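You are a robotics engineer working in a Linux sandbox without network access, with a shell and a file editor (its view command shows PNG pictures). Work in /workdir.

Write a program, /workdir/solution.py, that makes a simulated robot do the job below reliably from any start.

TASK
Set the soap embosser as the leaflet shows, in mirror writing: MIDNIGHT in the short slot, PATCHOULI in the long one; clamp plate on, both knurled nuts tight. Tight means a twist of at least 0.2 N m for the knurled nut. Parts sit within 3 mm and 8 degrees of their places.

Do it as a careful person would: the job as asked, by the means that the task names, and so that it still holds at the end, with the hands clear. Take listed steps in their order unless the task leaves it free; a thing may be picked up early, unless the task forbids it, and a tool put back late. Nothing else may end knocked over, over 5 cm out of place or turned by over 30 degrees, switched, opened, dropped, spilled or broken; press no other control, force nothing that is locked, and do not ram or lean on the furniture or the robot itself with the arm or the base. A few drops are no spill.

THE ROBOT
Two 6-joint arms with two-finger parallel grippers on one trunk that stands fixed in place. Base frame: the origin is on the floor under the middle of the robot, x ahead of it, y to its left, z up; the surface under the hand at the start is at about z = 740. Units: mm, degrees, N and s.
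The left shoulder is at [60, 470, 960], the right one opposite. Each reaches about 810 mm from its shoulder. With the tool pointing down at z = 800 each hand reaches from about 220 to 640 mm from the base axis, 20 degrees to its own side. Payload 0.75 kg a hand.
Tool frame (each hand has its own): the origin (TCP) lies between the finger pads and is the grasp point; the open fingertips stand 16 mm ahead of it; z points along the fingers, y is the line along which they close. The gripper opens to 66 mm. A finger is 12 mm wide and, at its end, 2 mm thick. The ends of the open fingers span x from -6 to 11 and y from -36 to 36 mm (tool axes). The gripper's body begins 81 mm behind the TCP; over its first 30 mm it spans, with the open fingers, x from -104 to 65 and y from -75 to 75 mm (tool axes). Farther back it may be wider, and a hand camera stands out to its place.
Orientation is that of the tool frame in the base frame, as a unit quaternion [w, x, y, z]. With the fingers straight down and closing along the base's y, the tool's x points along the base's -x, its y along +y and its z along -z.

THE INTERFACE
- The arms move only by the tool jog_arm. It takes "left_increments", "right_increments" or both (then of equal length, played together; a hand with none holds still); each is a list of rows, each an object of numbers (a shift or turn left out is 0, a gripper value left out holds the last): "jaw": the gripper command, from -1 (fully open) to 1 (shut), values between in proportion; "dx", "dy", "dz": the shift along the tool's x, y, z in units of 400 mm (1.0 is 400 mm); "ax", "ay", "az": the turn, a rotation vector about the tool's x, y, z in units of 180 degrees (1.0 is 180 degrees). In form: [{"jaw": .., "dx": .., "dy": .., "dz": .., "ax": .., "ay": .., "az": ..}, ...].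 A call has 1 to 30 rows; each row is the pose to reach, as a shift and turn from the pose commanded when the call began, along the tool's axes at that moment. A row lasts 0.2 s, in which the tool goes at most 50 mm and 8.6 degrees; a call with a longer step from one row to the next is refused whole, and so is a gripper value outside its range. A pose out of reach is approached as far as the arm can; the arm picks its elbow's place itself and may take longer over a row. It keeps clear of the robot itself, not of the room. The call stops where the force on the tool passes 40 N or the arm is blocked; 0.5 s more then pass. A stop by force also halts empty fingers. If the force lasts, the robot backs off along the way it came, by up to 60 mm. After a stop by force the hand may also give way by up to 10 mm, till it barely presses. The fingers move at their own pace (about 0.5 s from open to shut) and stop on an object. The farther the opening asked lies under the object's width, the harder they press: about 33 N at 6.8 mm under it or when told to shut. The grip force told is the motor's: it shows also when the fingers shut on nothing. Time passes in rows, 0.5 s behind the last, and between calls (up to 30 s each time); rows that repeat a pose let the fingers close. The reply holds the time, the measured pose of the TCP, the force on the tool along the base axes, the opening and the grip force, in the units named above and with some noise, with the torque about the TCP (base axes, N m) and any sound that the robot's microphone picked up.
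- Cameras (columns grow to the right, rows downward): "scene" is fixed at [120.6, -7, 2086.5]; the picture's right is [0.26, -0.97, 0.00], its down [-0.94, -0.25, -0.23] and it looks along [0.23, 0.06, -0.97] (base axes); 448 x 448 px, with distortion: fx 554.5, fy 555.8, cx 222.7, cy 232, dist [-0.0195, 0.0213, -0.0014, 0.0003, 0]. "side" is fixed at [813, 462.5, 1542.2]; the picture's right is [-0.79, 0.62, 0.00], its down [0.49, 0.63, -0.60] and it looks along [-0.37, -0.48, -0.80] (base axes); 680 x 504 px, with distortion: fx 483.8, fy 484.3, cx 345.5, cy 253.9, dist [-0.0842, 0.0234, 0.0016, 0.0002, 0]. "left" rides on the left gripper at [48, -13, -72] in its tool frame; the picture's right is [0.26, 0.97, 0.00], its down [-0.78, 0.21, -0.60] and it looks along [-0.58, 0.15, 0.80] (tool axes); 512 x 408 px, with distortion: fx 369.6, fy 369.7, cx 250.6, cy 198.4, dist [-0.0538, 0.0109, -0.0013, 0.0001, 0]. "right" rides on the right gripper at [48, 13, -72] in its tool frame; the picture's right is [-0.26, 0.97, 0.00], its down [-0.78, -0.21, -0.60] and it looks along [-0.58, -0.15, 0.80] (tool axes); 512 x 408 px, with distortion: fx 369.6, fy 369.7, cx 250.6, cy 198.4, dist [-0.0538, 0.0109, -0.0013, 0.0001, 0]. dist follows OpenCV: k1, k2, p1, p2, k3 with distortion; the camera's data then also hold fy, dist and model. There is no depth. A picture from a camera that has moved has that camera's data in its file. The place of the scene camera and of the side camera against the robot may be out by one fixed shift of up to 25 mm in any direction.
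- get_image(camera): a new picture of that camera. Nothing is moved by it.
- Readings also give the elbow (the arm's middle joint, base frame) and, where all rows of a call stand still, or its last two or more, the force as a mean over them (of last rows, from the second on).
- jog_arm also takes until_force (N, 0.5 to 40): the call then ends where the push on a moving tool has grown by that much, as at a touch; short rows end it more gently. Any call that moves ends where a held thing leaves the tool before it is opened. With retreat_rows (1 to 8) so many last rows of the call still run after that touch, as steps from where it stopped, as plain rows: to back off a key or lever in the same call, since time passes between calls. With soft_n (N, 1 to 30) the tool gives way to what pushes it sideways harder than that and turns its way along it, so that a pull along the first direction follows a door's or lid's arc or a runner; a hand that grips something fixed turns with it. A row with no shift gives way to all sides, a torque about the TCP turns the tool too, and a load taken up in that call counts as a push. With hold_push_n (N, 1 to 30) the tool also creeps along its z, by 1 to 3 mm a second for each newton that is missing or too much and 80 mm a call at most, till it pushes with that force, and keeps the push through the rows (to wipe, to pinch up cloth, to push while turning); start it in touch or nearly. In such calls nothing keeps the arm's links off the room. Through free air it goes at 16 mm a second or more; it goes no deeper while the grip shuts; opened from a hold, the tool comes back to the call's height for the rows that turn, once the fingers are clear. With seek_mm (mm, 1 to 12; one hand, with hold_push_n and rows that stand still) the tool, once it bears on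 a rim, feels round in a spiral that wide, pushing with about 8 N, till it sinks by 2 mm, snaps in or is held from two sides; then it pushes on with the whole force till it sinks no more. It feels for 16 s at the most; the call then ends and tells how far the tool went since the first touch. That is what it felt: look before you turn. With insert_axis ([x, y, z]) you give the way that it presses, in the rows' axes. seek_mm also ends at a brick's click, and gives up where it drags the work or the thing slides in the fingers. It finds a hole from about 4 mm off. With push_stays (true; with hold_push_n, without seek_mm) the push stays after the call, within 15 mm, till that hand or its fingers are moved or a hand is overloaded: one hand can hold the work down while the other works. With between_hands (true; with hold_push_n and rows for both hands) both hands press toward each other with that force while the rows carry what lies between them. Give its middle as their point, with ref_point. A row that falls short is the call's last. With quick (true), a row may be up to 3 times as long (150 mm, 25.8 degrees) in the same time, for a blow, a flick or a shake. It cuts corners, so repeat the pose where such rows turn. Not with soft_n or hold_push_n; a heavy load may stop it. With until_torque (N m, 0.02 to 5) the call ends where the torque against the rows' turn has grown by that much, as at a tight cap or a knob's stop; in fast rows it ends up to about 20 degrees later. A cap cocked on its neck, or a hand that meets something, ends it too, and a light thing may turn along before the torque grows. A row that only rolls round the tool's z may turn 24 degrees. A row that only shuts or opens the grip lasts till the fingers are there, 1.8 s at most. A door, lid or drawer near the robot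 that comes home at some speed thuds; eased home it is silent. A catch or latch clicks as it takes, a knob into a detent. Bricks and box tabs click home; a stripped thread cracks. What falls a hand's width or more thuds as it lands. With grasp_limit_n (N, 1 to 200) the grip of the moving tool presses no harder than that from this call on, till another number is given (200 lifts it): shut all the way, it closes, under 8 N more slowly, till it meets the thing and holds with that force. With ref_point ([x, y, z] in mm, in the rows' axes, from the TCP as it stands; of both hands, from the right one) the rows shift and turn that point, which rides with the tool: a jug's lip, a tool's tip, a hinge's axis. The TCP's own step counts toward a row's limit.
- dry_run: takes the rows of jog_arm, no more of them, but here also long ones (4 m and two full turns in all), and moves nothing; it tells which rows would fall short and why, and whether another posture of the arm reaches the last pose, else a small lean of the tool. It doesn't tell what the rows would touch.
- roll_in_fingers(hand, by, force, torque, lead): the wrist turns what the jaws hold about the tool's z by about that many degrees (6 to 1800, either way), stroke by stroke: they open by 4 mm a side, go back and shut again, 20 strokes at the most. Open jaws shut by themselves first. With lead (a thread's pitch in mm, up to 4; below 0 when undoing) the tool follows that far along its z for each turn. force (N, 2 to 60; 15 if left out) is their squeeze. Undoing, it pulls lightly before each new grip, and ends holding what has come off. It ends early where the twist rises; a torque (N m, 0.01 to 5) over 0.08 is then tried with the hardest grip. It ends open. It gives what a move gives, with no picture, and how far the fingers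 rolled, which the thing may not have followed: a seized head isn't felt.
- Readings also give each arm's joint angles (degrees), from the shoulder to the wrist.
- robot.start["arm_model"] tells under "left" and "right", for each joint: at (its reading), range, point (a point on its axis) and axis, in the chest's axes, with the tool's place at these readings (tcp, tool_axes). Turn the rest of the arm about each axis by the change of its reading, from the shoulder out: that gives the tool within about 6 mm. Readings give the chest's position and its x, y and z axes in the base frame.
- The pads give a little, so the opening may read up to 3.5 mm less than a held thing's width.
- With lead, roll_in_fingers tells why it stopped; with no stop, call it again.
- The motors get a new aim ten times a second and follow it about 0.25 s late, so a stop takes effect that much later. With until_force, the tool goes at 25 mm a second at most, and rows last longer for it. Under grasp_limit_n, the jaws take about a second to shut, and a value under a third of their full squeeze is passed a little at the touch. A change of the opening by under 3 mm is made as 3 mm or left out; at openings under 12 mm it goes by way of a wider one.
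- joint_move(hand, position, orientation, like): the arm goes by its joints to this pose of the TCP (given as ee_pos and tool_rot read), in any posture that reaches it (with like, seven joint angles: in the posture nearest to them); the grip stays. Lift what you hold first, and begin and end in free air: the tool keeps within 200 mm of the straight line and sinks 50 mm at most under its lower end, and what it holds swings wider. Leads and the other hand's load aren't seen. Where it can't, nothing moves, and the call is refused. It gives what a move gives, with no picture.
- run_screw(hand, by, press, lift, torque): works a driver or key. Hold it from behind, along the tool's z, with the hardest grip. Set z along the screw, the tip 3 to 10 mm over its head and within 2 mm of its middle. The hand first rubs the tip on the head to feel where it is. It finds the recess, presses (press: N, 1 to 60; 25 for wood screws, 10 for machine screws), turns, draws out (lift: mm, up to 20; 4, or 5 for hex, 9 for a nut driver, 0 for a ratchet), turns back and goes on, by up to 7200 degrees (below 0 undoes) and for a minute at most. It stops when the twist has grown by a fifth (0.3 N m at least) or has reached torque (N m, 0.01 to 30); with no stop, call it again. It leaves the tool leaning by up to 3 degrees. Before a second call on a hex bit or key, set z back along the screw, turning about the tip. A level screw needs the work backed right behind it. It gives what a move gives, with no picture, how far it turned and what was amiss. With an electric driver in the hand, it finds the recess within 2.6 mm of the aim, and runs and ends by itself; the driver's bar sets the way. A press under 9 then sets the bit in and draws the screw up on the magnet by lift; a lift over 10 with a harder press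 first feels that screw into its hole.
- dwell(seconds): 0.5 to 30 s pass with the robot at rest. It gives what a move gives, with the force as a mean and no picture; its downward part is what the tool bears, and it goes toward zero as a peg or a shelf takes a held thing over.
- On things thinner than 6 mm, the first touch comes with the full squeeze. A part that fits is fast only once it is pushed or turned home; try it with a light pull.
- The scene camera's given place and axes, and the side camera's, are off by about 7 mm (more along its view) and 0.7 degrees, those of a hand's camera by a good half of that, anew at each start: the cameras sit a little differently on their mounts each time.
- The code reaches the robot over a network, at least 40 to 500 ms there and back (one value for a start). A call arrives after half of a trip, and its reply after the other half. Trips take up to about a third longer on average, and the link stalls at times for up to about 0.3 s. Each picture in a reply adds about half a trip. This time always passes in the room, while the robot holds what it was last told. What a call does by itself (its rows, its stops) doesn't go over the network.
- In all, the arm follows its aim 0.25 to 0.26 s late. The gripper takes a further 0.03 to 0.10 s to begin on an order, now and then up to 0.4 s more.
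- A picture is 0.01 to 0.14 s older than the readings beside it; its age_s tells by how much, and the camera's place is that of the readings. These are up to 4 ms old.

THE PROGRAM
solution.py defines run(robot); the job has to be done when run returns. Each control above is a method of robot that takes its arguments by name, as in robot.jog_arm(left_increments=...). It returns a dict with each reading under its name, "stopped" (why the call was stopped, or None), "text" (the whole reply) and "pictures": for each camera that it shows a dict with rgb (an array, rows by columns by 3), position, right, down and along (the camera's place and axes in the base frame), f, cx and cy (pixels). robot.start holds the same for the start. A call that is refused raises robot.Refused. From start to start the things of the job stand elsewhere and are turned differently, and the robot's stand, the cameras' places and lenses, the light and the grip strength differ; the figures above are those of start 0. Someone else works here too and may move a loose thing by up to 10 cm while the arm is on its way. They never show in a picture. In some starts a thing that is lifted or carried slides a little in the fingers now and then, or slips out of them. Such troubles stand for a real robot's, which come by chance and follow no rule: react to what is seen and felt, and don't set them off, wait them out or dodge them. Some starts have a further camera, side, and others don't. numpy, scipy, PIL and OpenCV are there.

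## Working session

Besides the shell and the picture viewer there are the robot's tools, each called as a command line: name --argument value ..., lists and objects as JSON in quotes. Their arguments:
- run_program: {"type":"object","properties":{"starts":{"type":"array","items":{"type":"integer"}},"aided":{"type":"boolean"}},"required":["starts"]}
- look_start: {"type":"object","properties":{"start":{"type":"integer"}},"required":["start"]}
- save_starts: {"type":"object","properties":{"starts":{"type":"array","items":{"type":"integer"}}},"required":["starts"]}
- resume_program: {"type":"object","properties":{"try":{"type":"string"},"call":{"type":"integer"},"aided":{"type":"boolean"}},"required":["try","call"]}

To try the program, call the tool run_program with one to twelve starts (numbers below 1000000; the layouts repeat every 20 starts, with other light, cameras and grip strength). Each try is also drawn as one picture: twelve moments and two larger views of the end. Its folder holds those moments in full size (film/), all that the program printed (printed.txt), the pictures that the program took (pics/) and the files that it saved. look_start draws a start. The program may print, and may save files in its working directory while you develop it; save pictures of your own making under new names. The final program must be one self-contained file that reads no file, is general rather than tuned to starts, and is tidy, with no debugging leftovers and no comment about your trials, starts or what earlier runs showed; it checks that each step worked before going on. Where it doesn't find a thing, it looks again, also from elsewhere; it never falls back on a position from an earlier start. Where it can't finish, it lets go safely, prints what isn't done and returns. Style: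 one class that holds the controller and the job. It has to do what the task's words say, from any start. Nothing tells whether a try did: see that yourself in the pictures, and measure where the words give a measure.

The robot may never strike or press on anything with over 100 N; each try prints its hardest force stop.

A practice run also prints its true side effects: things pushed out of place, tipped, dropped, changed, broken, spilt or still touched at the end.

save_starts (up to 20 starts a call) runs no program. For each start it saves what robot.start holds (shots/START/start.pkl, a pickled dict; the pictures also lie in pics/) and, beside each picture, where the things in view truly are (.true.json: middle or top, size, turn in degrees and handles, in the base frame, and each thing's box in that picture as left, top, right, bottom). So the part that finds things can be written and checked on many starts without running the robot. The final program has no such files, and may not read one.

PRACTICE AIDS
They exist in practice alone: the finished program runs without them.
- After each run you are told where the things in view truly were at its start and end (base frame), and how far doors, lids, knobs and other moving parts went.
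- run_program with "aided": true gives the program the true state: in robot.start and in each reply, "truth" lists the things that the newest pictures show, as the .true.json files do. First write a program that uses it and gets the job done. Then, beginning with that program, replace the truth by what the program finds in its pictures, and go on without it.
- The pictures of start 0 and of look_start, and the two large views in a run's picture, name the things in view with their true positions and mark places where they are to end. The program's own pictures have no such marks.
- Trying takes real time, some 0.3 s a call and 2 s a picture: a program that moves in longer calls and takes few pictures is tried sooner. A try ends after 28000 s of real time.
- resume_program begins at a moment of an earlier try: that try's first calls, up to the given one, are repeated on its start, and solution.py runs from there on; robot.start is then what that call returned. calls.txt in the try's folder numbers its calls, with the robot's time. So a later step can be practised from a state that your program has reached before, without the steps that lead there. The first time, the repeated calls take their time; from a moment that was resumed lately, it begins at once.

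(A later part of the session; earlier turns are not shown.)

```bash
cd /workdir; wc -l dev/*.py; ls runs; sed -n 1,420p dev/emb.py
```

```text
    24 dev/cal.py
    12 dev/common.py
    82 dev/devtools.py
    76 dev/dv.py
    11 dev/ed.py
  1824 dev/emb.py
  1501 dev/emb_013.py
  1731 dev/emb_014.py
     9 dev/ev.py
    47 dev/geo.py
    24 dev/jl.py
    16 dev/mont.py
    37 dev/plansim.py
     9 dev/prep.py
    46 dev/rb.py
    10 dev/t1.py
    11 dev/t10.py
    11 dev/t2.py
    52 dev/t3.py
    14 dev/t4.py
    58 dev/t5.py
    45 dev/t6.py
    35 dev/t7.py
    37 dev/t8.py
    35 dev/t9.py
    13 dev/t_.py
    34 dev/vis.py
     8 dev/wrap.py
  5812 total
002_start0
003_start15
004_start15
004_start22
005_start0
005_start1
005_start13
005_start14
005_start16
005_start19
005_start2
005_start3
005_start4
005_start7
005_start8
005_start9
006_start0
007_start1
007_start3
008_start1
009_start1
009_start3
010_start1
010_start3
011_start0
011_start1
012_start1
013_start1
014_start1
014_start10
014_start5
014_start6
015_start10
016_start0
016_start11
016_start12
016_start14
016_start16
016_start18
016_start2
016_start4
016_start8
016_start9
"""Sets the soap embosser: two words in mirror writing, the clamp plate and two knurled nuts."""
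from collections import Counter
from itertools import product
from types import SimpleNamespace as Record

import cv2
import numpy as np
from numpy.linalg import inv as invert
from scipy import ndimage
from scipy.optimize import least_squares, linear_sum_assignment
from scipy.spatial import ConvexHull
from scipy.spatial.transform import Rotation

TABLE_Z, BOARD_Z = 740.0, 748.0
SIDES = {"left": 1, "right": -1}
FULL_OPENING = 66.1
WORDS = {1: "MIDNIGHT", -1: "PATCHOULI"}
PARTS = 20
TIGHT = 0.2


# Poses are 4 x 4 matrices; lengths are in mm and angles in degrees.

def shift(x=0.0, y=0.0, z=0.0):
    return np.array([[1, 0, 0, x], [0, 1, 0, y], [0, 0, 1, z], [0, 0, 0, 1.0]])


def turn_y(degrees):
    c, s = np.cos(np.radians(degrees)), np.sin(np.radians(degrees))
    return np.array([[c, 0, s, 0], [0, 1, 0, 0], [-s, 0, c, 0], [0, 0, 0, 1.0]])


def turn_z(degrees):
    c, s = np.cos(np.radians(degrees)), np.sin(np.radians(degrees))
    return np.array([[c, -s, 0, 0], [s, c, 0, 0], [0, 0, 1, 0], [0, 0, 0, 1.0]])


def twist(vector):
    """The pose made of a shift and a rotation vector."""
    pose = shift(*vector[:3])
    pose[:3, :3] = cv2.Rodrigues(np.radians(np.asarray(vector[3:], float)))[0]
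    return pose


def untwist(pose):
    return np.r_[pose[:3, 3], Rotation.from_matrix(pose[:3, :3]).as_rotvec(degrees=True)]


def place(pose, points):
    return np.asarray(points) @ pose[:3, :3].T + pose[:3, 3]


def heading(vector):
    return np.degrees(np.arctan2(vector[1], vector[0]))


def pointing(yaw, tilt):
    """A tool that points down, leaning about its closing line; a tilt above 0 lowers the camera."""
    return turn_z(yaw) @ turn_y(180 - tilt)


def grid(xs, ys, zs=(0,)):
    return np.stack(np.meshgrid(xs, ys, zs, indexing="ij"), -1).reshape(-1, 3).astype(float)


def unit(vector):
    return np.asarray(vector) / np.linalg.norm(vector)


def angle(a, b):
    return np.degrees(np.arccos(np.clip(unit(a) @ unit(b), -1, 1)))


def apart(a, b):
    return np.linalg.norm(a[:3, 3] - b[:3, 3])


def level(pose, height):
    """A pose laid flat at a height."""
    return shift(*pose[:2, 3], height) @ turn_z(heading(pose[:, 0]))


def swivelled(pose, degrees):
    """A pose turned about the vertical through its middle."""
    middle = shift(*pose[:3, 3])
    return middle @ turn_z(degrees) @ invert(middle) @ pose


def without(things, *some):
    return [thing for thing in things if not any(thing is one for one in some)]


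# The arm, seen from its shoulder: waist, shoulder, elbow, forearm roll, wrist pitch, tool roll.

ELBOW, FOREARM, HAND_LENGTH = (60.0, 0.0, 300.0), 300.0, 199.8
JOINT_LOW = np.array([-170, -100, 24, -170, 8, -170])
JOINT_HIGH = np.array([170, 69.5, 172, 170, 122, 170])


def forward(side, q):
    return (turn_z(-side * q[0]) @ turn_y(q[1]) @ shift(*ELBOW) @ turn_y(q[2]) @ shift(z=FOREARM)
            @ turn_z(-side * q[3]) @ turn_y(q[4]) @ turn_z(-side * q[5]) @ shift(z=HAND_LENGTH))


def inverse(side, pose):
    """Joint angles for a tool pose; the elbow is stretched where the pose is out of reach."""
    wrist = pose[:3, 3] - HAND_LENGTH * pose[:3, 2]
    upper, crank = np.hypot(ELBOW[0], ELBOW[2]), np.arctan2(ELBOW[0], ELBOW[2])
    bend = np.arccos(np.clip((wrist @ wrist - upper ** 2 - FOREARM ** 2) / (2 * upper * FOREARM), -1, 1))
    lean = np.arctan2(np.hypot(*wrist[:2]), wrist[2])
    lean -= np.arctan2(FOREARM * np.sin(bend), upper + FOREARM * np.cos(bend))
    rest = (turn_z(heading(wrist)) @ turn_y(np.degrees(lean + bend))).T @ pose
    return np.array([-side * heading(wrist), np.degrees(lean - crank), np.degrees(bend + crank),
                     -side * heading(rest[:, 2]), np.degrees(np.arccos(np.clip(rest[2, 2], -1, 1))),
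                     -side * heading([-rest[2, 0], rest[2, 1]])])


def jacobian(side, q):
    """How the tool moves, in its own axes, for a degree of each joint."""
    back = invert(forward(side, q))
    return np.array([untwist(back @ forward(side, q + step)) for step in 0.01 * np.eye(6)]).T / 0.01


def leeway(q):
    """How many degrees the joints are from their nearest limit."""
    return min((q - JOINT_LOW).min(), (JOINT_HIGH - q).min())


# Shapes: the edges that a camera can find and the convex solids that hide things or are in the way.

def rectangle(half_x, half_y, z, x=0.0):
    return np.array([[x - half_x, -half_y, z], [x + half_x, -half_y, z],
                     [x + half_x, half_y, z], [x - half_x, half_y, z]], float)


def circle(radius, z, y=0.0, corners=12):
    angles = np.arange(corners) * 2 * np.pi / corners
    return np.c_[radius * np.cos(angles), y + radius * np.sin(angles), np.full(corners, z)]


def outline(*rings):
    return [edge for ring in rings for edge in zip(ring, np.roll(ring, -1, 0))]


def make_shape(edges, bodies, spacing, **more):
    points, tangents = [], []
    for a, b in edges:
        length = np.linalg.norm(b - a)
        count = max(1, round(length / spacing))
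        points += [a + (b - a) * (i + 0.75) / (count + 0.5) for i in range(count)]
        tangents += [(b - a) / length] * count
    bodies = [np.vstack(rings) for rings in bodies]
    solids = [np.unique(ConvexHull(body).equations.round(6), axis=0) for body in bodies]
    corners = np.vstack(bodies)
    return Record(points=np.array(points), tangents=np.array(tangents), solids=solids, bodies=bodies,
                  corners=corners, radius=np.linalg.norm(corners, axis=1).max(), **more)


SLOT_X, STUD_Y, FRAME_HEIGHT, SLOT_DEPTH, STUD_HEIGHT = 16.0, 101.0, 14.0, 6.0, 13.5
SLOT_HALF = {1: 57.3, -1: 64.3}
BLOCK_WIDTH, FOOT_WIDTH, FOOT_HEIGHT, BLOCK_HEIGHT = 14.0, 19.0, 5.8, 27.0
PLATE_WIDTH, PLATE_THICKNESS = 60.0, 4.0
NUT_RADIUS, NUT_HEAD, NUT_HEIGHT = 12.5, 8.8, 11.9


def board_shape():
    top, bottom = rectangle(120, 280, 0), rectangle(120, 280, TABLE_Z - BOARD_Z)
    return make_shape(outline(top, bottom), [(top, bottom)], 12, face=top, holes=[])


def frame_shape():
    top, bottom = rectangle(32, 118, 0), rectangle(32, 118, -FRAME_HEIGHT)
    slots = [rectangle(10.8, half, 0, row * SLOT_X) for row, half in SLOT_HALF.items()]
    studs = [(circle(3, 0, y, 6), circle(3, STUD_HEIGHT, y, 6)) for y in (-STUD_Y, STUD_Y)]
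    return make_shape(outline(top, *slots), [(top, bottom)] + studs, 5, face=top, holes=[], core=np.zeros((1, 3)),
                      turns=range(-4, 5))


def plate_shape():
    top, bottom = rectangle(PLATE_WIDTH / 2, 116, 0), rectangle(PLATE_WIDTH / 2, 116, -PLATE_THICKNESS)
    windows = [rectangle(7.65, half - 0.25, 0, row * SLOT_X) for row, half in SLOT_HALF.items()]
    bores = [circle(3.7, 0, y, 8) for y in (-STUD_Y, STUD_Y)]
    return make_shape(outline(top, *windows, *bores), [(top, bottom)], 5, face=top, holes=windows,
                      core=np.zeros((1, 3)), width=PLATE_WIDTH, hold=(0, 0, -4.5),
                      closings=circle(1, 0, corners=2), turns=range(-4, 5))


def block_shape():
    """A letter block about its middle: x runs along the word, y up the letter, z towards the letter."""
    body, foot, top = BLOCK_WIDTH / 2, FOOT_WIDTH / 2, BLOCK_HEIGHT / 2
    sole, instep = rectangle(body, foot, -top), rectangle(body, foot, FOOT_HEIGHT - top)
    ankle, shoulder = rectangle(body, body, FOOT_HEIGHT - top), rectangle(body, body, top - 2.2)
    crown = rectangle(body - 0.8, body - 0.8, top)
    edges = outline(sole, shoulder, crown) + outline(instep, ankle)[::2] + [*zip(sole, instep), *zip(ankle, shoulder)]
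    attitudes = [turn_z(yaw) for yaw in range(0, 180, 10)]
    attitudes += [turn_z(yaw) @ turn_y(tilt) @ turn_z(roll) for yaw in range(0, 360, 10)
                  for tilt, roll in ((90, 0), (97, 90))]
    return make_shape(edges, [(sole, instep), (ankle, shoulder, crown)], 3.5, attitudes=attitudes,
                      core=grid((-2, 2), (-2, 2), (-4, 2, 8)), width=BLOCK_WIDTH, hold=(0, 0, 1.2),
                      closings=np.r_[np.eye(3), -np.eye(3)], turns=(-20, -10, 0, 10, 20))


def nut_shape():
    """A knurled nut about the middle of its head, the collar below."""
    top, bottom = circle(NUT_RADIUS, NUT_HEAD / 2, corners=28), circle(NUT_RADIUS, -NUT_HEAD / 2, corners=28)
    neck, sole = [circle(7.9, z, corners=14) for z in (-NUT_HEAD / 2, NUT_HEAD / 2 - NUT_HEIGHT)]
    attitudes = [np.eye(4), turn_y(180)] + [turn_z(yaw) @ turn_y(tilt) for yaw in range(0, 360, 20)
                                            for tilt in (15, 30, 45, 60, 90, 150)]
    return make_shape(outline(top, bottom, sole, circle(3.3, NUT_HEAD / 2, corners=10)),
                      [(top, bottom), (neck, sole)], 3.5, attitudes=attitudes, core=circle(7, 0),
                      width=2 * NUT_RADIUS, hold=(0, 0, -3.5), closings=circle(1, 0, corners=24), turns=(0,))


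def battens_shape():
    return make_shape([], [[rectangle(39, 6, z) + [0, y, 0] for z in (-PLATE_THICKNESS, -16)] for y in (-84, 84)], 5)


BOARD, FRAME, PLATE, BLOCK, NUT = board_shape(), frame_shape(), plate_shape(), block_shape(), nut_shape()
BATTENS = battens_shape()


def distance(points, thing):
    """About how far each point is from a thing; below 0 inside it."""
    local = place(invert(thing.pose), points)
    return np.min([(local @ planes[:, :3].T + planes[:, 3]).max(-1) for planes in thing.shape.solids], 0)


def resting(shape, attitude, x, y, floor):
    return shift(x, y, floor - place(attitude, shape.corners)[:, 2].min()) @ attitude


# The hand in tool axes. A finger's sections give z, its span in x and its span outward from the opening.

FINGER = np.array([(16, -1, 8.5, 0, 2), (0, -7, 13.5, 0.5, 7), (-20, -15, 19, 1.5, 15.5),
                   (-40, -24, 29, 3, 24), (-55, -29, 32, 4, 25)])
HAND_BOXES = [((-22, -58, -74), (22, 58, -58)), ((-30, -76, -97), (30, 76, -74)), ((40, -27, -93), (67, 27, -70)),
              ((-102, -23, -125), (-85, 23, -105)), ((-112, -23, -150), (-38, 23, -122)),
              ((-45, -40, -220), (35, 40, -120))]
TIP = np.array([3.75, 0, 16])
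PLATFORM_X, PLATFORM_Z, COLUMN_RADIUS = 210.0, 838.0, 112.0


def finger_sections(heights, across):
    sections = [[np.interp(-z, -FINGER[:, 0], column) for column in FINGER.T] for z in heights]
    return np.array([grid(np.linspace(low, high, across), (inner, outer), [z])
                     for z, low, high, inner, outer in sections])


def box_surface(low, high):
    points = grid(*[np.linspace(a, b, 2 + int((b - a) / 18)) for a, b in zip(low, high)])
    return points[((points == low) | (points == high)).any(1)]


FINGER_POINTS = finger_sections([16, 13, 10, 6, 2, -2, -7, -13, -20, -28, -37, -46, -55], 4).reshape(-1, 3)
PALM_POINTS = np.vstack([box_surface(*box) for box in HAND_BOXES])


def hand_points(opening):
    finger = FINGER_POINTS + [0, opening / 2, 0]
    return np.vstack([finger, finger * [1, -1, 1], PALM_POINTS])


def width_along(shape, closing):
    return BLOCK_HEIGHT + 1 if shape is BLOCK and abs(closing[2]) > 0.7 else shape.width


def grip_on(shape, pose, closing, tilt):
    """Where a thing lies in the tool when it is taken with the fingers closing along one of its own directions."""
    across = pose[:3, :3] @ closing
    down = unit(across[2] * across - [0, 0, 1])
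    tool = shift(*place(pose, shape.hold) + 2 * down)
    tool[:3, :3] = np.c_[np.cross(across, down), across, down]
    tool = tool @ turn_y(-tilt) @ shift(0 if shape is NUT and tilt == 0 else -TIP[0], 0, -TIP[2])
    fingers = hand_points(width_along(shape, closing) + 8)[:2 * len(FINGER_POINTS)]
    if shape is BLOCK and abs(closing[1]) > 0.5:
        x, _, z = place(invert(pose) @ tool, fingers).T
        overlap = FOOT_HEIGHT + 2 - BLOCK_HEIGHT / 2 - z[abs(x) < BLOCK_WIDTH / 2 + 2].min()
        tool = shift(*max(0, overlap) * pose[:3, 2]) @ tool
    lowest = place(tool, fingers)[:, 2].min()
    limit = BOARD_Z + 0.3 if shape is PLATE else place(pose, shape.corners)[:, 2].min() + 2.5
    return invert(shift(*-down * max(0, limit - lowest)) @ tool) @ pose


def backed_off(tool, way):
    """A tool pose drawn back, half upward and half along the fingers."""
    return shift(*way * unit([0, 0, 1] - tool[:3, 2])) @ tool


# Pictures.

def make_view(picture, white=None):
    """A picture with its camera and with how red and how yellow each pixel is, the colour cast taken out."""
    image = picture["rgb"].astype(np.float32)
    hues = -np.diff(np.log(cv2.GaussianBlur(image, (0, 0), 1.0) + 8))
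    if white is None:
        white, bright = np.zeros(2, np.float32), hues[image.max(2) > 60]
        for width in (0.15, 0.12, 0.1, 0.08, 0.06, 0.05):
            white = np.median(bright[(abs(bright - white) < width).all(1)], 0)
    camera = shift(*picture["position"])
    axes = np.array([picture["right"], picture["down"], picture["along"]], float).T
    camera[:3, :3] = Rotation.from_matrix(axes).as_matrix()
    return Record(image=image, camera=camera, free=np.ones(image.shape[:2], np.float32), field=None,
                  red=hues[..., 0] - white[0], yellow=hues[..., 1] - white[1], white=white,
                  focal=np.array([picture["f"], picture.get("fy", picture["f"])]),
                  centre=np.array([picture["cx"], picture["cy"]]) - 0.5,
                  distortion=picture.get("dist", np.zeros(5)))


def project(view, points):
    """Pixels of points; those behind or far beside the camera land outside the picture."""
    local = (points - view.camera[:3, 3]) @ view.camera[:3, :3]
    depth = np.maximum(local[..., 2], 1e-3)
    x, y = np.clip(local[..., 0] / depth, -2, 2), np.clip(local[..., 1] / depth, -2, 2)
    k1, k2, p1, p2, _ = view.distortion
    r2 = x * x + y * y
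    scale = 1 + r2 * (k1 + r2 * k2)
    bent = np.stack([x * scale + 2 * p1 * x * y + p2 * (r2 + 2 * x * x),
                     y * scale + 2 * p2 * x * y + p1 * (r2 + 2 * y * y)], -1)
    return bent * view.focal + view.centre


def sample(image, pixels):
    """Image values at pixels of any shape, 0 outside the picture."""
    grid = pixels.reshape(len(pixels), -1, 2).astype(np.float32)
    return cv2.remap(image, grid, None, cv2.INTER_LINEAR).reshape(pixels.shape[:-1] + image.shape[2:])


def hidden(points, eye, thing_pose, shape):
    """Which points the shape's solids hide from the eye."""
    back = invert(thing_pose)
    points = place(back, points)
    rays = place(back, eye) - points
    rays /= np.linalg.norm(rays, axis=-1, keepdims=True)
    result = np.zeros(points.shape[:-1], bool)
    for planes in shape.solids:
        rate = rays @ planes[:, :3].T
        reach = -(points @ planes[:, :3].T + planes[:, 3] + 0.05) / np.where(rate == 0, 1e-9, rate)
        leave = np.where(rate >= 0, reach, np.inf).min(-1)
        result |= leave - np.where(rate < 0, reach, 0).max(-1).clip(0) > 0.25
    return result


def edge_pixels(view, points, tangents):
    """Pixels of edge points, the edges' normals there, and how a shift of a point moves its edge."""
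    pixels = project(view, points)
    slopes = np.stack([project(view, points + step) - pixels for step in 0.1 * np.eye(3)], -1) / 0.1
    along = np.einsum("nij,nj->ni", slopes, tangents)
    normals = along[:, ::-1] * [1, -1] / (np.linalg.norm(along, axis=1, keepdims=True) + 1e-9)
    return pixels, normals, np.einsum("ni,nij->nj", normals, slopes)


def find_edges(view, pixels, normals, radius):
    """How far along its normal each edge lies in the picture, and whether one was found."""
    steps = np.arange(-radius - 1.5, radius + 1.51, 0.5)
    across = np.array([-1.2, 0, 1.2])[:, None] * (normals[:, ::-1] * [1, -1])[:, None, None]
    lines = pixels[:, None, None] + steps[:, None, None] * normals[:, None, None] + across
    profile = sample(view.image, lines).mean(2)
    slope = np.linalg.norm(profile[:, 4:] - profile[:, :-4], axis=-1)
    contrast = slope / (np.linalg.norm(profile[:, 4:] + profile[:, :-4], axis=-1) / 2 + 25)
    peaks = (slope[:, 1:-1] >= slope[:, :-2]) & (slope[:, 1:-1] > slope[:, 2:])
    score = peaks * contrast[:, 1:-1].clip(0, 0.4) * np.exp(-(steps[3:-3] / radius) ** 2)
    rows, best = np.arange(len(pixels)), score.argmax(1) + 1
    before, peak, after = slope[rows, best - 1], slope[rows, best], slope[rows, best + 1]
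    offsets = steps[best + 2] + 0.25 * (before - after) / np.minimum(before - 2 * peak + after, -1e-6)
    return offsets.clip(-radius, radius), (score.max(1) > 0) & (contrast[rows, best] > 0.04)


def visible(view, points, things):
    seen = sample(view.free, project(view, points)) > 0.99
    for thing in things:
        if seen.any():
            seen[seen] = ~hidden(points[seen], view.camera[:3, 3], thing.pose, thing.shape)
    return seen


def match_edges(view, shape, pose, radius, seen):
    """Pairs the shape's visible edge points with edges of the picture."""
    points = shape.points[seen]
    pixels, normals, slopes = edge_pixels(view, place(pose, points), shape.tangents[seen] @ pose[:3, :3].T)
    offsets, found = find_edges(view, pixels, normals, radius)
    slopes = slopes @ pose[:3, :3]
    effect = np.c_[slopes, np.radians(np.cross(points, slopes))]
    return Record(points=points[found], pixels=(pixels + normals * offsets[:, None])[found],
                  normals=normals[found], offsets=offsets[found], effect=effect[found])


def fit(shape, guess, views, doubt, radii, others=(), axes=np.eye(4)):
    """Refines a pose on the shape's edges. Doubt is the guess's spread along and about the given axes."""
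    root = np.kron(np.eye(2), axes[:3, :3].T @ guess[:3, :3]) / np.reshape(doubt, (6, 1))
    prior = root.T @ root
    result = Record(shape=shape, pose=guess, score=0.0, count=0, spread=np.asarray(doubt, float), letters=None)
    for radius in radii:
        points = place(result.pose, shape.points)
        masks = [visible(view, points, [result, *others]) for view in views]
        result.count = sum(mask.sum() for mask in masks)
        if result.count < 8:
            result.score = 0.0
            break
        matches = [match_edges(view, shape, result.pose, radius, mask)
                   for view, mask in zip(views, masks) if mask.any()]
        effect = np.vstack([match.effect for match in matches])
        offsets = np.concatenate([match.offsets for match in matches])
        moved, step = untwist(invert(guess) @ result.pose), np.zeros(6)
        for scale in np.maximum(radius / np.arange(2, 7), 0.5):
            weights = (0.5 / scale / (1 + ((offsets - effect @ step) / scale) ** 2)) ** 2
            information = effect.T @ (effect * weights[:, None]) + prior
            step = np.linalg.solve(information, effect.T @ (weights * offsets) - prior @ moved)
        result.pose = result.pose @ twist(step)
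        result.score = np.exp(-(offsets - effect @ step) ** 2).sum() / result.count
        result.spread = np.sqrt(np.diag(np.linalg.inv(information)))
    return result


def edge_field(view):
    """How strong an edge each pixel lies on, as a vector of twice the edge's angle."""
    if view.field is None:
        smooth = cv2.GaussianBlur(view.image, (0, 0), 0.8)
        dx, dy = cv2.Sobel(smooth, -1, 1, 0, scale=0.25), cv2.Sobel(smooth, -1, 0, 1, scale=0.25)
        field = np.dstack([(dx * dx - dy * dy).sum(2), (2 * dx * dy).sum(2)])
        power = np.linalg.norm(field, axis=2) + 1e-6
```

```bash
cd /workdir; sed -n 420,860p dev/emb.py
```

```text
        power = np.linalg.norm(field, axis=2) + 1e-6
        contrast = np.sqrt(power) / (np.linalg.norm(smooth, axis=2) + 25)
        strength = contrast ** 2 / (contrast ** 2 + 0.12 ** 2)
        view.field = cv2.GaussianBlur(field * (view.free * strength / power)[..., None], (0, 0), 0.8)
    return view.field


def search_edges(shape, poses, offsets, views, others, keep):
    """Tries each pose at each offset and gives the few whose edges agree best with the pictures."""
    results = []
    for pose in poses:
        points, tangents = place(pose, shape.points), shape.tangents @ pose[:3, :3].T
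        total, count = np.zeros(len(offsets)), 10
        for view in views:
            seen = visible(view, points, [Record(pose=pose, shape=shape), *others])
            if seen.any():
                pixels, normals, _ = edge_pixels(view, points[seen], tangents[seen])
                moves = project(view, pose[:3, 3] + offsets) - project(view, pose[:3, 3])
                nx, ny = normals.T
                field = sample(edge_field(view), pixels + moves[:, None]).reshape(len(offsets), -1)
                total += field @ np.c_[nx * nx - ny * ny, 2 * nx * ny].ravel()
                count += len(pixels)
        for other in others:
            total[distance(place(pose, shape.core) + offsets[:, None], other).min(1) < 3] = -count
        results.append((total.max() / count, shift(*offsets[total.argmax()]) @ pose))
    chosen = []
    for _, pose in sorted(results, key=lambda result: -result[0]):
        gaps = [untwist(invert(other) @ pose) for other in chosen]
        if all(np.linalg.norm(gap[:3]) > 3 or np.linalg.norm(gap[3:]) > 18 for gap in gaps):
            chosen.append(pose)
        if len(chosen) == keep:
            break
    return chosen


def colour_of(view, shape):
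    """From -1 to 1, how much each pixel looks like the face of the board, the plate or the frame."""
    wood, teal = np.clip((view.red - 0.08) / 0.05, -1, 1), np.clip((-view.red - 0.13) / 0.06, -1, 1)
    return view.free * (wood if shape is BOARD else teal if shape is PLATE else -np.maximum(wood, teal))


def search_face(views, shape, guess, span, turns):
    """The pose near a guess where the shape's face and its rim best match the pictures' colours."""
    cell, rim = 2.0, 12
    half = np.ceil((shape.face[2, :2] + rim) / cell).astype(int)
    x, y = np.meshgrid(*[np.arange(-n, n + 1) * cell for n in half], indexing="ij")
    face, *holes = [(x > r[0, 0]) & (x < r[2, 0]) & (abs(y) < r[2, 1]) for r in [shape.face, *shape.holes]]
    template = np.where(face & ~np.any(holes, 0), 1, -1).astype(np.float32)
    extra = int(span / cell)
    size = int(np.linalg.norm(half + extra))
    steps = np.arange(-size, size + 1) * cell
    points = place(guess, grid(steps, steps)).reshape(len(steps), -1, 3)
    pixels = [project(view, points) for view in views]
    colour = sum(sample(colour_of(view, shape), seen) for view, seen in zip(views, pixels))
    colour /= np.maximum(1, sum(sample(view.free, seen) for view, seen in zip(views, pixels)))
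    window = grid(*[np.arange(-n, n + 1) for n in half + extra]).reshape(2 * (half[0] + extra) + 1, -1, 3)
    results = []
    for yaw in turns:
        turned = sample(colour, place(turn_z(yaw), window)[..., 1::-1] + size)
        _, score, _, (j, i) = cv2.minMaxLoc(cv2.matchTemplate(turned, template, cv2.TM_CCORR))
        results.append((score, guess @ turn_z(yaw) @ shift((i - extra) * cell, (j - extra) * cell)))
    return max(results, key=lambda result: result[0])[1]


def arc(first, last, half_width=3.8, half_height=4.7, x=0.0, y=0.0):
    angles = np.radians(np.linspace(first, last, 17))
    return list(zip(x + half_width * np.cos(angles), y + half_height * np.sin(angles)))


STROKES = {
    "A": [[(-4, -4.7), (0, 4.7), (4, -4.7)], [(-2.6, -1.7), (2.6, -1.7)]],
    "C": [arc(45, 315)],
    "D": [[(-3.1, 4.7), (-3.1, -4.7), *arc(-90, 90, 4.5, x=-1), (-3.1, 4.7)]],
    "E": [[(3.3, 4.7), (-3.3, 4.7), (-3.3, -4.7), (3.3, -4.7)], [(-3.3, 0), (2.2, 0)]],
    "G": [[*arc(50, 354), (0.5, -0.5)]],
    "H": [[(-3.5, 4.7), (-3.5, -4.7)], [(3.5, 4.7), (3.5, -4.7)], [(-3.5, 0), (3.5, 0)]],
    "I": [[(0, 4.7), (0, -4.7)], [(-2, 4.7), (2, 4.7)], [(-2, -4.7), (2, -4.7)]],
    "L": [[(-3.1, 4.7), (-3.1, -4.7), (3.3, -4.7)]],
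    "M": [[(-3.9, -4.7), (-3.9, 4.7), (0, -1.9), (3.9, 4.7), (3.9, -4.7)]],
    "N": [[(-3.5, -4.7), (-3.5, 4.7), (3.5, -4.7), (3.5, 4.7)]],
    "O": [arc(0, 360)],
    "P": [[(-3.1, -4.7), (-3.1, 4.7), *arc(90, -90, 4, 2.75, -0.7, 1.95), (-3.1, -0.8)]],
    "T": [[(-3.9, 4.7), (3.9, 4.7)], [(0, 4.7), (0, -4.7)]],
    "U": [[(-3.5, 4.7), *arc(180, 360, 3.5, 3.4, y=-1.3), (3.5, 4.7)]],
}
LETTERS, RELIEF = "".join(STROKES), 1.5


def letter_template(letter, slant):
    """A mirrored letter in relief as it covers its block's top, seen at a slant; 4 pixels to the mm."""
    canvas = np.zeros((201, 201), np.uint8)
    for height in np.linspace(0, RELIEF, 4):
        lines = [np.round(16 * (np.array(line) * [-1, 1] - slant * height) + 100).astype(np.int32)
                 for line in STROKES[letter]]
        cv2.polylines(canvas, lines, False, 255, 28)
    return cv2.GaussianBlur(canvas.T.astype(np.float32), (0, 0), 7)[::4, ::4]


def read_letter(pose, views):
    """How well each letter matches a block's top, as the block stands and half turned; None if unseen."""
    steps = np.arange(-7, 7.1, 0.25)
    points = place(pose, grid(steps, steps, [BLOCK_HEIGHT / 2])).reshape(len(steps), -1, 3)
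    scores, weights = [], []
    for view in views:
        ray = place(invert(pose), view.camera[:3, 3]) - [0, 0, BLOCK_HEIGHT / 2]
        facing, pixels = ray[2] / np.linalg.norm(ray), project(view, points)
        if facing > 0.45 and sample(view.free, pixels[8:-8, 8:-8]).min() > 0.5:
            dark = -sample(view.image, pixels).mean(2)
            scores.append([[cv2.matchTemplate(np.ascontiguousarray(dark[::way, ::way]),
                                              letter_template(letter, way * ray[:2] / ray[2]),
                                              cv2.TM_CCOEFF_NORMED).max() for way in (1, -1)] for letter in LETTERS])
            weights.append(facing ** 3 / np.linalg.norm(ray))
    return np.average(scores, 0, weights) if scores else None


def tint(thing, views):
    """The share of a block's or nut's picture that has its colour, ivory or brass, or that glares."""
    heights = (-9, -4, 1, 6) if thing.shape is BLOCK else (-2, 2)
    inside, right, count = place(thing.pose, grid((-5, 0, 5), (-5, 0, 5), heights)), 0, 5
    for view in views:
        pixels = project(view, inside)
        red, yellow, free = [sample(layer, pixels) for layer in (view.red, view.yellow, view.free)]
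        ivory = (red > -0.04) & (red < 0.125) & (yellow > 0.06) & (yellow < 0.4)
        glare = sample(view.image, pixels).min(-1) > 215
        right += (free * (glare | (ivory if thing.shape is BLOCK else yellow > 0.35))).sum()
        count += free.sum()
    return right / count


def judge(thing, views):
    """Reads a found thing's letter and rates, from 0 to 1, how sure it is to be what it seems."""
    thing.letters = read_letter(thing.pose, views) if thing.shape is BLOCK else None
    likeness = tint(thing, views) / 0.6
    if thing.shape is BLOCK and upright(thing):
        likeness = 0.7 * min(1, likeness) if thing.letters is None else (thing.letters.max() - 0.25) / 0.6
    thing.merit = thing.score * min(1, likeness) * min(1, thing.count / 60)
    return thing


def upright(thing):
    return thing.pose[2, 2] > 0.94


def reading(thing):
    """The letter that a block has clearly been read as, if any."""
    if thing.letters is None:
        return None
    second, best = np.sort(thing.letters.max(1))[-2:]
    return LETTERS[thing.letters.max(1).argmax()] if best > max(0.72, second + 0.015) else None


def blank_out(view, points, margin):
    """Marks what the hull of some points covers in a view as not to be looked at."""
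    covered = np.zeros(view.free.shape, np.uint8)
    for group in points:
        cv2.fillConvexPoly(covered, cv2.convexHull(project(view, group).round().astype(np.int32)), 1)
    view.free = view.free * (cv2.dilate(covered, np.ones((2 * margin + 1,) * 2, np.uint8)) == 0)
    view.field = None


class Trouble(Exception):
    """A step did not work out."""


class Embosser:
    """The robot's controller and the job."""

    # Joint offsets, the shoulder's shift and lean, the camera's shift and turn on its mount.
    CALIBRATION_DOUBT = np.array([1.5, 1, 1, 3, 3, 3, 6, 6, 5, 0.5, 0.5, 2.5, 2.5, 6, 0.4, 0.4, 0.4])
    # A joint sticks within a band about its aim. The band's middle, then its half width: each as a
    # constant and as so much for 100 mm of the hand's lever on that joint.
    BAND = np.array([[0, 0, 0, 0, 0.1, 0], [0, 0.26, 0.14, 0.5, 0.4, 0],
                     [0.22, 0.1, 0.15, 0.2, 0.15, 0.28], [0, 0.135, 0.1, 0, 0, 0]])
    TILTS = (0, -12, 12, -20, 20, -28, 28, 34, -40, -45, 45, 50)
    MAP_CELL, MAP_MARGIN = 6.0, 720.0
    # How unwilling each joint is to make a fine correction.
    RELUCTANCE = np.array([6, 6, 3, 1.5, 1.5, 0.3])

    def __init__(self, robot):
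        self.robot = robot
        self.readings = dict(robot.start)
        self.arms = {name: self.make_arm(name) for name in SIDES}
        self.board = self.frame = self.plate = self.battens = self.clutter = self.busy = None
        self.loose, self.rows, self.plate_on = [], {row: [] for row in WORDS}, False
        self.attempt, self.mishaps, self.lost, self.rounds = None, [], [], 0

    def make_arm(self, name):
        start = self.robot.start
        shoulder = shift(*np.round(start["chest position"]) + start["arm_model"][name]["point"][1])
        view = make_view(start["pictures"][name])
        return Record(name=name, side=SIDES[name], shoulder=shoulder, white=view.white,
                      mount=invert(self.reported(name)) @ view.camera, calibration=np.zeros(17),
                      command=None, in_step=False, opening=FULL_OPENING, held=None, grip=None, source=None, nut=None,
                      band=np.zeros(12), band_doubt=np.diag(np.repeat([0.2, 0.07], 6) ** 2))

    # Where the hands truly are.

    def reported(self, name):
        w, x, y, z = self.readings[name + "_tool_rot"]
        pose = shift(*self.readings[name + "_ee_pos"])
        pose[:3, :3] = Rotation.from_quat([x, y, z, w]).as_matrix()
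        return pose

    def opening(self, arm):
        return self.readings[arm.name + "_opening"]

    def joints(self, arm):
        """The joint readings, their rounding mended with the help of the tool's pose."""
        q = np.delete(self.readings[arm.name + "_joint angles"], 2)
        slopes = 0.3 * jacobian(arm.side, q)
        miss = 0.3 * untwist(invert(arm.shoulder @ forward(arm.side, q)) @ self.reported(arm.name))
        return q + np.linalg.solve(slopes.T @ slopes + np.eye(6), slopes.T @ miss)

    def base(self, arm):
        return arm.shoulder @ twist(np.r_[arm.calibration[6:11], 0])

    def tool(self, arm, q=None):
        q = self.joints(arm) if q is None else q
        return self.base(arm) @ forward(arm.side, q + arm.calibration[:6])

    def mount(self, arm):
        return arm.mount @ twist(arm.calibration[11:])

    def solve(self, arm, pose):
        return inverse(arm.side, invert(self.base(arm)) @ pose) - arm.calibration[:6]

    # Moving.

    def call(self, control, **arguments):
        reply = getattr(self.robot, control)(**arguments)
        self.readings.update(reply)
        return reply

    def resync(self, arm):
        """Makes the commanded pose known again by commanding the present one outright."""
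        q = self.joints(arm)
        arm.command = q - self.lag(arm, q, 0)
        pose = arm.shoulder @ forward(arm.side, arm.command)
        x, y, z, w = Rotation.from_matrix(pose[:3, :3]).as_quat().tolist()
        try:
            self.call("joint_move", hand=arm.name, position=pose[:3, 3].tolist(), orientation=[w, x, y, z],
                      like=self.readings[arm.name + "_joint angles"])
        except self.robot.Refused:
            arm.command = q
        arm.in_step = True

    def play(self, arm, commands, opening=None, **options):
        """Sends joint commands as rows; tells whether they ran to their end."""
        arm.opening = arm.opening if opening is None else float(np.clip(opening, 0, FULL_OPENING))
        for first in range(0, len(commands), 30):
            back, rows = invert(forward(arm.side, arm.command)), []
            for q in commands[first:first + 30]:
                step = untwist(back @ forward(arm.side, q)) / [400, 400, 400, 180, 180, 180]
                rows.append(dict(zip(("dx", "dy", "dz", "ax", "ay", "az"), step.tolist()),
                                 jaw=1 - 2 * arm.opening / FULL_OPENING))
            reply = self.call("jog_arm", **{arm.name + "_increments": rows}, **options)
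            arm.command = q
            if reply["stopped"] or "short" in reply["text"]:
                arm.command, arm.in_step = self.joints(arm), False
                if arm.held and self.opening(arm) < arm.held.shape.width - 7:
                    raise Trouble("it slipped out of the fingers")
                return False
        return True

    def lag(self, arm, q, ways):
        """How far each joint stays off its aim while it moves in this way: up (1), down (-1) or not at all (0)."""
        slopes = jacobian(arm.side, q)
        levers = -(np.degrees(slopes[:3].T) + np.cross(slopes[3:].T, [0, 0, -110])) @ forward(arm.side, q)[2, :3] / 100
        middle = self.BAND[0] + self.BAND[1] * levers + arm.band[:6]
        return middle - ways * (self.BAND[2] + self.BAND[3] * abs(levers) + arm.band[6:])

    def learn_lag(self, arm, ways):
        """Corrects the joints' bands by where a slow, free move has ended: one step of a Kalman filter."""
        q, moved = self.joints(arm), ways != 0
        scatter = np.linalg.solve(jacobian(arm.side, q), np.diag(np.repeat([0.35, 0.2], 3)))[moved]
        slopes = np.c_[np.eye(6), -np.diag(ways)][moved]
        spread = slopes @ arm.band_doubt @ slopes.T + scatter @ scatter.T + 0.05 ** 2 * np.eye(moved.sum())
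        gain = arm.band_doubt @ slopes.T @ np.linalg.inv(spread)
        arm.band = (arm.band + gain @ (q - arm.command - self.lag(arm, q, ways))[moved]).clip(-0.6, 0.6)
        arm.band_doubt -= gain @ slopes @ arm.band_doubt

    def drive(self, arm, waypoints, pace=44.0, free=True, **options):
        """Moves through joint waypoints, so many mm a row, aiming each joint ahead by its lag."""
        commands, q, ways = [arm.command], self.joints(arm), np.zeros(6)
        change = min(0.15, 0.03 + 0.01 * abs(waypoints[-1] - q).max())
        arm.band_doubt += np.diag(np.repeat([change, change / 5], 6) ** 2)
        for goal in waypoints:
            moving = abs(goal - q) > 0.03
            ways, goal = np.where(moving, np.sign(goal - q), ways), np.where(moving, goal, q)
            rows = self.rows_between(arm, q, goal, pace, min(8.0, pace / 2.5))
            lags = np.linspace(self.lag(arm, q, ways), self.lag(arm, goal, ways), len(rows) + 1)[1:]
            for row, lag in zip(rows, lags):
                commands += self.rows_between(arm, commands[-1], row - lag, 49, 8.5)
            q = goal
        done = self.play(arm, commands[1:] + commands[-1:], **options)
        if done and free and pace < 20 and moving.any():
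            self.learn_lag(arm, ways * moving)
        return done

    def slide(self, arm, *poses, pace=8.0, **options):
        """Moves the tool slowly along straight lines through some poses."""
        waypoints, last = [], self.tool(arm)
        for pose in poses:
            way = untwist(invert(last) @ pose)
            count = 1 + int(np.linalg.norm(way) / 14)
            waypoints += [self.solve(arm, last @ twist(way * (i + 1) / count)) for i in range(count)]
            last = pose
        return self.drive(arm, np.clip(waypoints, JOINT_LOW - 1, JOINT_HIGH + 1), pace, **options)

    def settle(self, arm, pose, tolerance, point=np.eye(4), tries=5):
        """Brings the tool to a pose in small steps, by the wrist where it can, which moves most finely.

        The tolerance counts along and about the axes of a point that rides with the tool."""
        for tried in range(tries + 1):
            q = self.joints(arm)
            here = self.tool(arm, q) @ point
            miss = untwist(invert(here) @ pose @ point) / tolerance
            if abs(miss).max() < 1 or tried == tries:
                return abs(miss).max() < 1
            slopes = np.array([untwist(invert(here) @ self.tool(arm, q + step) @ point)
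                               for step in 0.01 * np.eye(6)]).T / 0.01 / np.reshape(tolerance, (6, 1))
            step = np.linalg.solve(slopes.T @ slopes + np.diag(self.RELUCTANCE), slopes.T @ miss)
            self.drive(arm, [q + step], 8)

    @staticmethod
    def rows_between(arm, start, goal, pace, turn):
        count = 1
        while True:
            rows = np.linspace(start, goal, count + 1)
            poses = [forward(arm.side, q) for q in rows]
            steps = np.array([untwist(invert(a) @ b) for a, b in zip(poses, poses[1:])])
            load = max(np.linalg.norm(steps[:, :3], axis=1).max() / pace,
                       np.linalg.norm(steps[:, 3:], axis=1).max() / turn)
            if load <= 1:
                return list(rows[1:])
            count = int(count * load) + 1

    def fitted(self):
        """The blocks in the slots and the nuts on the studs."""
        return self.rows[1] + self.rows[-1] + [arm.nut for arm in self.arms.values() if arm.nut]

    def obstacles(self):
        return [thing for thing in (self.board, self.frame, self.plate, self.battens) if thing] + self.loose + self.fitted()

    def crowding(self, points, things, room=3.0):
        """How badly some points crowd the table, the robot's body, the clutter and the given things."""
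        gaps = [points[:, 2].min() - TABLE_Z, np.maximum(points[:, 0] - PLATFORM_X, points[:, 2] - PLATFORM_Z).min()]
        gaps += [np.hypot(*(points - arm.shoulder[:3, 3]).T[:2]).min() - COLUMN_RADIUS for arm in self.arms.values()]
        low = points[points[:, 2] < 800 + room]
        for thing in things:
            near = low[np.linalg.norm(low - thing.pose[:3, 3], axis=1) < thing.shape.radius + room]
            if len(near):
                gaps.append(distance(near, thing).min())
        cost = (np.clip(room - np.array(gaps), 0, None) ** 2).sum()
        if self.clutter is not None:
            heights = sample(self.clutter, (points[:, 1::-1] + self.MAP_MARGIN) / self.MAP_CELL)
            cost += np.clip(TABLE_Z + heights - points[:, 2], 0, 30)[heights > 1].sum() / 150
        return cost

    def route(self, arm, goal, height):
        """Joint waypoints to a goal that keep the tool above a height on the way, as far as it can reach."""
        ends = [self.raised(arm, q, height) for q in (self.joints(arm), goal)]
        floors = np.linspace(*[self.tool(arm, q)[2, 3] for q in ends], 9)
        return [self.raised(arm, q, floor - 10) for q, floor in zip(np.linspace(*ends, 9), floors)] + [goal]

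    def raised(self, arm, q, height):
        pose = self.tool(arm, q)
        if pose[2, 3] < height:
            q = np.clip(self.solve(arm, shift(z=height - pose[2, 3]) @ pose), JOINT_LOW, JOINT_HIGH)
        return q

    def travel(self, arm, pose, **options):
        """Goes to a pose over the lowest way that is clear."""
        if not arm.in_step:
            self.resync(arm)
        points, things, routes = hand_points(self.opening(arm)), without(self.obstacles(), arm.held), []
        if arm.held:
            points = np.vstack([points, place(arm.grip, arm.held.shape.points)])
        for height in (835, 875, 920, 970):
            route = self.route(arm, self.solve(arm, pose), height)
            between = [q for a, b in zip(route[:-2], route[1:-1]) for q in np.linspace(a, b, 3)[1:]]
            cost = sum(self.crowding(place(self.tool(arm, q), points), things, 12) for q in between)
            routes.append((cost + height / 100, route))
            if cost < 0.5:
                break
        if not self.drive(arm, min(routes, key=lambda entry: entry[0])[1], **options):
            raise Trouble("the arm was stopped on its way")

    def park(self, arm):
        self.travel(arm, arm.shoulder @ shift(240, 20 * arm.side, 30) @ pointing(0, 0))

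    # Looking.

    def look(self, arm):
        view = make_view(self.call("get_image", camera=arm.name)["pictures"][arm.name], arm.white)
        view.arm, view.matches = arm, []
        view.joints = inverse(arm.side, invert(arm.shoulder) @ view.camera @ invert(arm.mount))
        view.camera = self.mount(arm)
        sections = finger_sections(FINGER[:, 0], 2) + [0, self.opening(arm) / 2 + 0.6 * bool(arm.held), 0]
        blank_out(view, [np.linspace(a, b, 3).reshape(-1, 3) * [1, sign, 1]
                         for a, b in zip(sections, sections[1:]) for sign in (-1, 1)], 2)
        view.free[:4] = view.free[-4:] = view.free[:, :4] = view.free[:, -4:] = 0
        view.camera = self.tool(arm, view.joints) @ self.mount(arm)
        return view

    def high_viewpoint(self, arm, target, swing, tilt):
        """A pose well above everything that sees the target, as near to the wished angles as reach allows."""
        outward, options = heading(target - arm.shoulder[:3, 3]), []
        for yaw in range(-120, 121, 15):
            for lean in range(-35, 26, 5):
                pose = pointing(outward + yaw, lean)
                camera = pose @ self.mount(arm)
                span = max(250, (target[2] + camera[2, 3] - 910) / camera[2, 2])
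                pose[:3, 3] = target - camera[:3, 3] - span * camera[:3, 2]
                if leeway(self.solve(arm, pose)) > 0 and 230 < pose[0, 3] < self.board.pose[0, 3] + 110:
                    options.append((abs(yaw - swing * arm.side) + 3 * abs(lean - tilt), pose))
        return min(options, key=lambda option: option[0])[1] if options else None

    def find_layout(self):
        """Rough poses of board, frame and plate from the camera overhead."""
        view = make_view(self.call("get_image", camera="scene")["pictures"]["scene"])
        board = search_face([view], BOARD, shift(450, 0, BOARD_Z), 320, range(-90, 90, 2))
        things = [Record(shape=BOARD, pose=board)]
        for shape, height in ((FRAME, FRAME_HEIGHT), (PLATE, 16)):
            pose = search_face([view], shape, board @ shift(z=height), 110, range(-30, 31, 2))
            things.append(Record(shape=shape, pose=pose))
        self.board, self.frame, self.plate = things

    def register(self, view):
        """Finds frame and plate in a view whose camera is not well known yet."""
        for thing in (self.frame, self.plate):
            found = fit(thing.shape, thing.pose, [view], [3, 3, 3, 1, 1, 1], (5, 3, 2, 2))
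            if found.score < 0.7:
                rough = search_face([view], thing.shape, thing.pose, 50, range(-10, 11, 2))
                found = fit(thing.shape, rough, [view], [6, 6, 10, 3, 3, 2], (10, 8, 6, 4, 3, 2, 2))
            if found.score > 0.6 and found.count > 70:
                seen = visible(view, place(found.pose, thing.shape.points), [found])
                view.matches.append((thing, match_edges(view, thing.shape, found.pose, 2, seen)))

    def adjust(self, views):
        """Fits both arms' calibration and the poses of board, frame and plate to the matched edges."""
```

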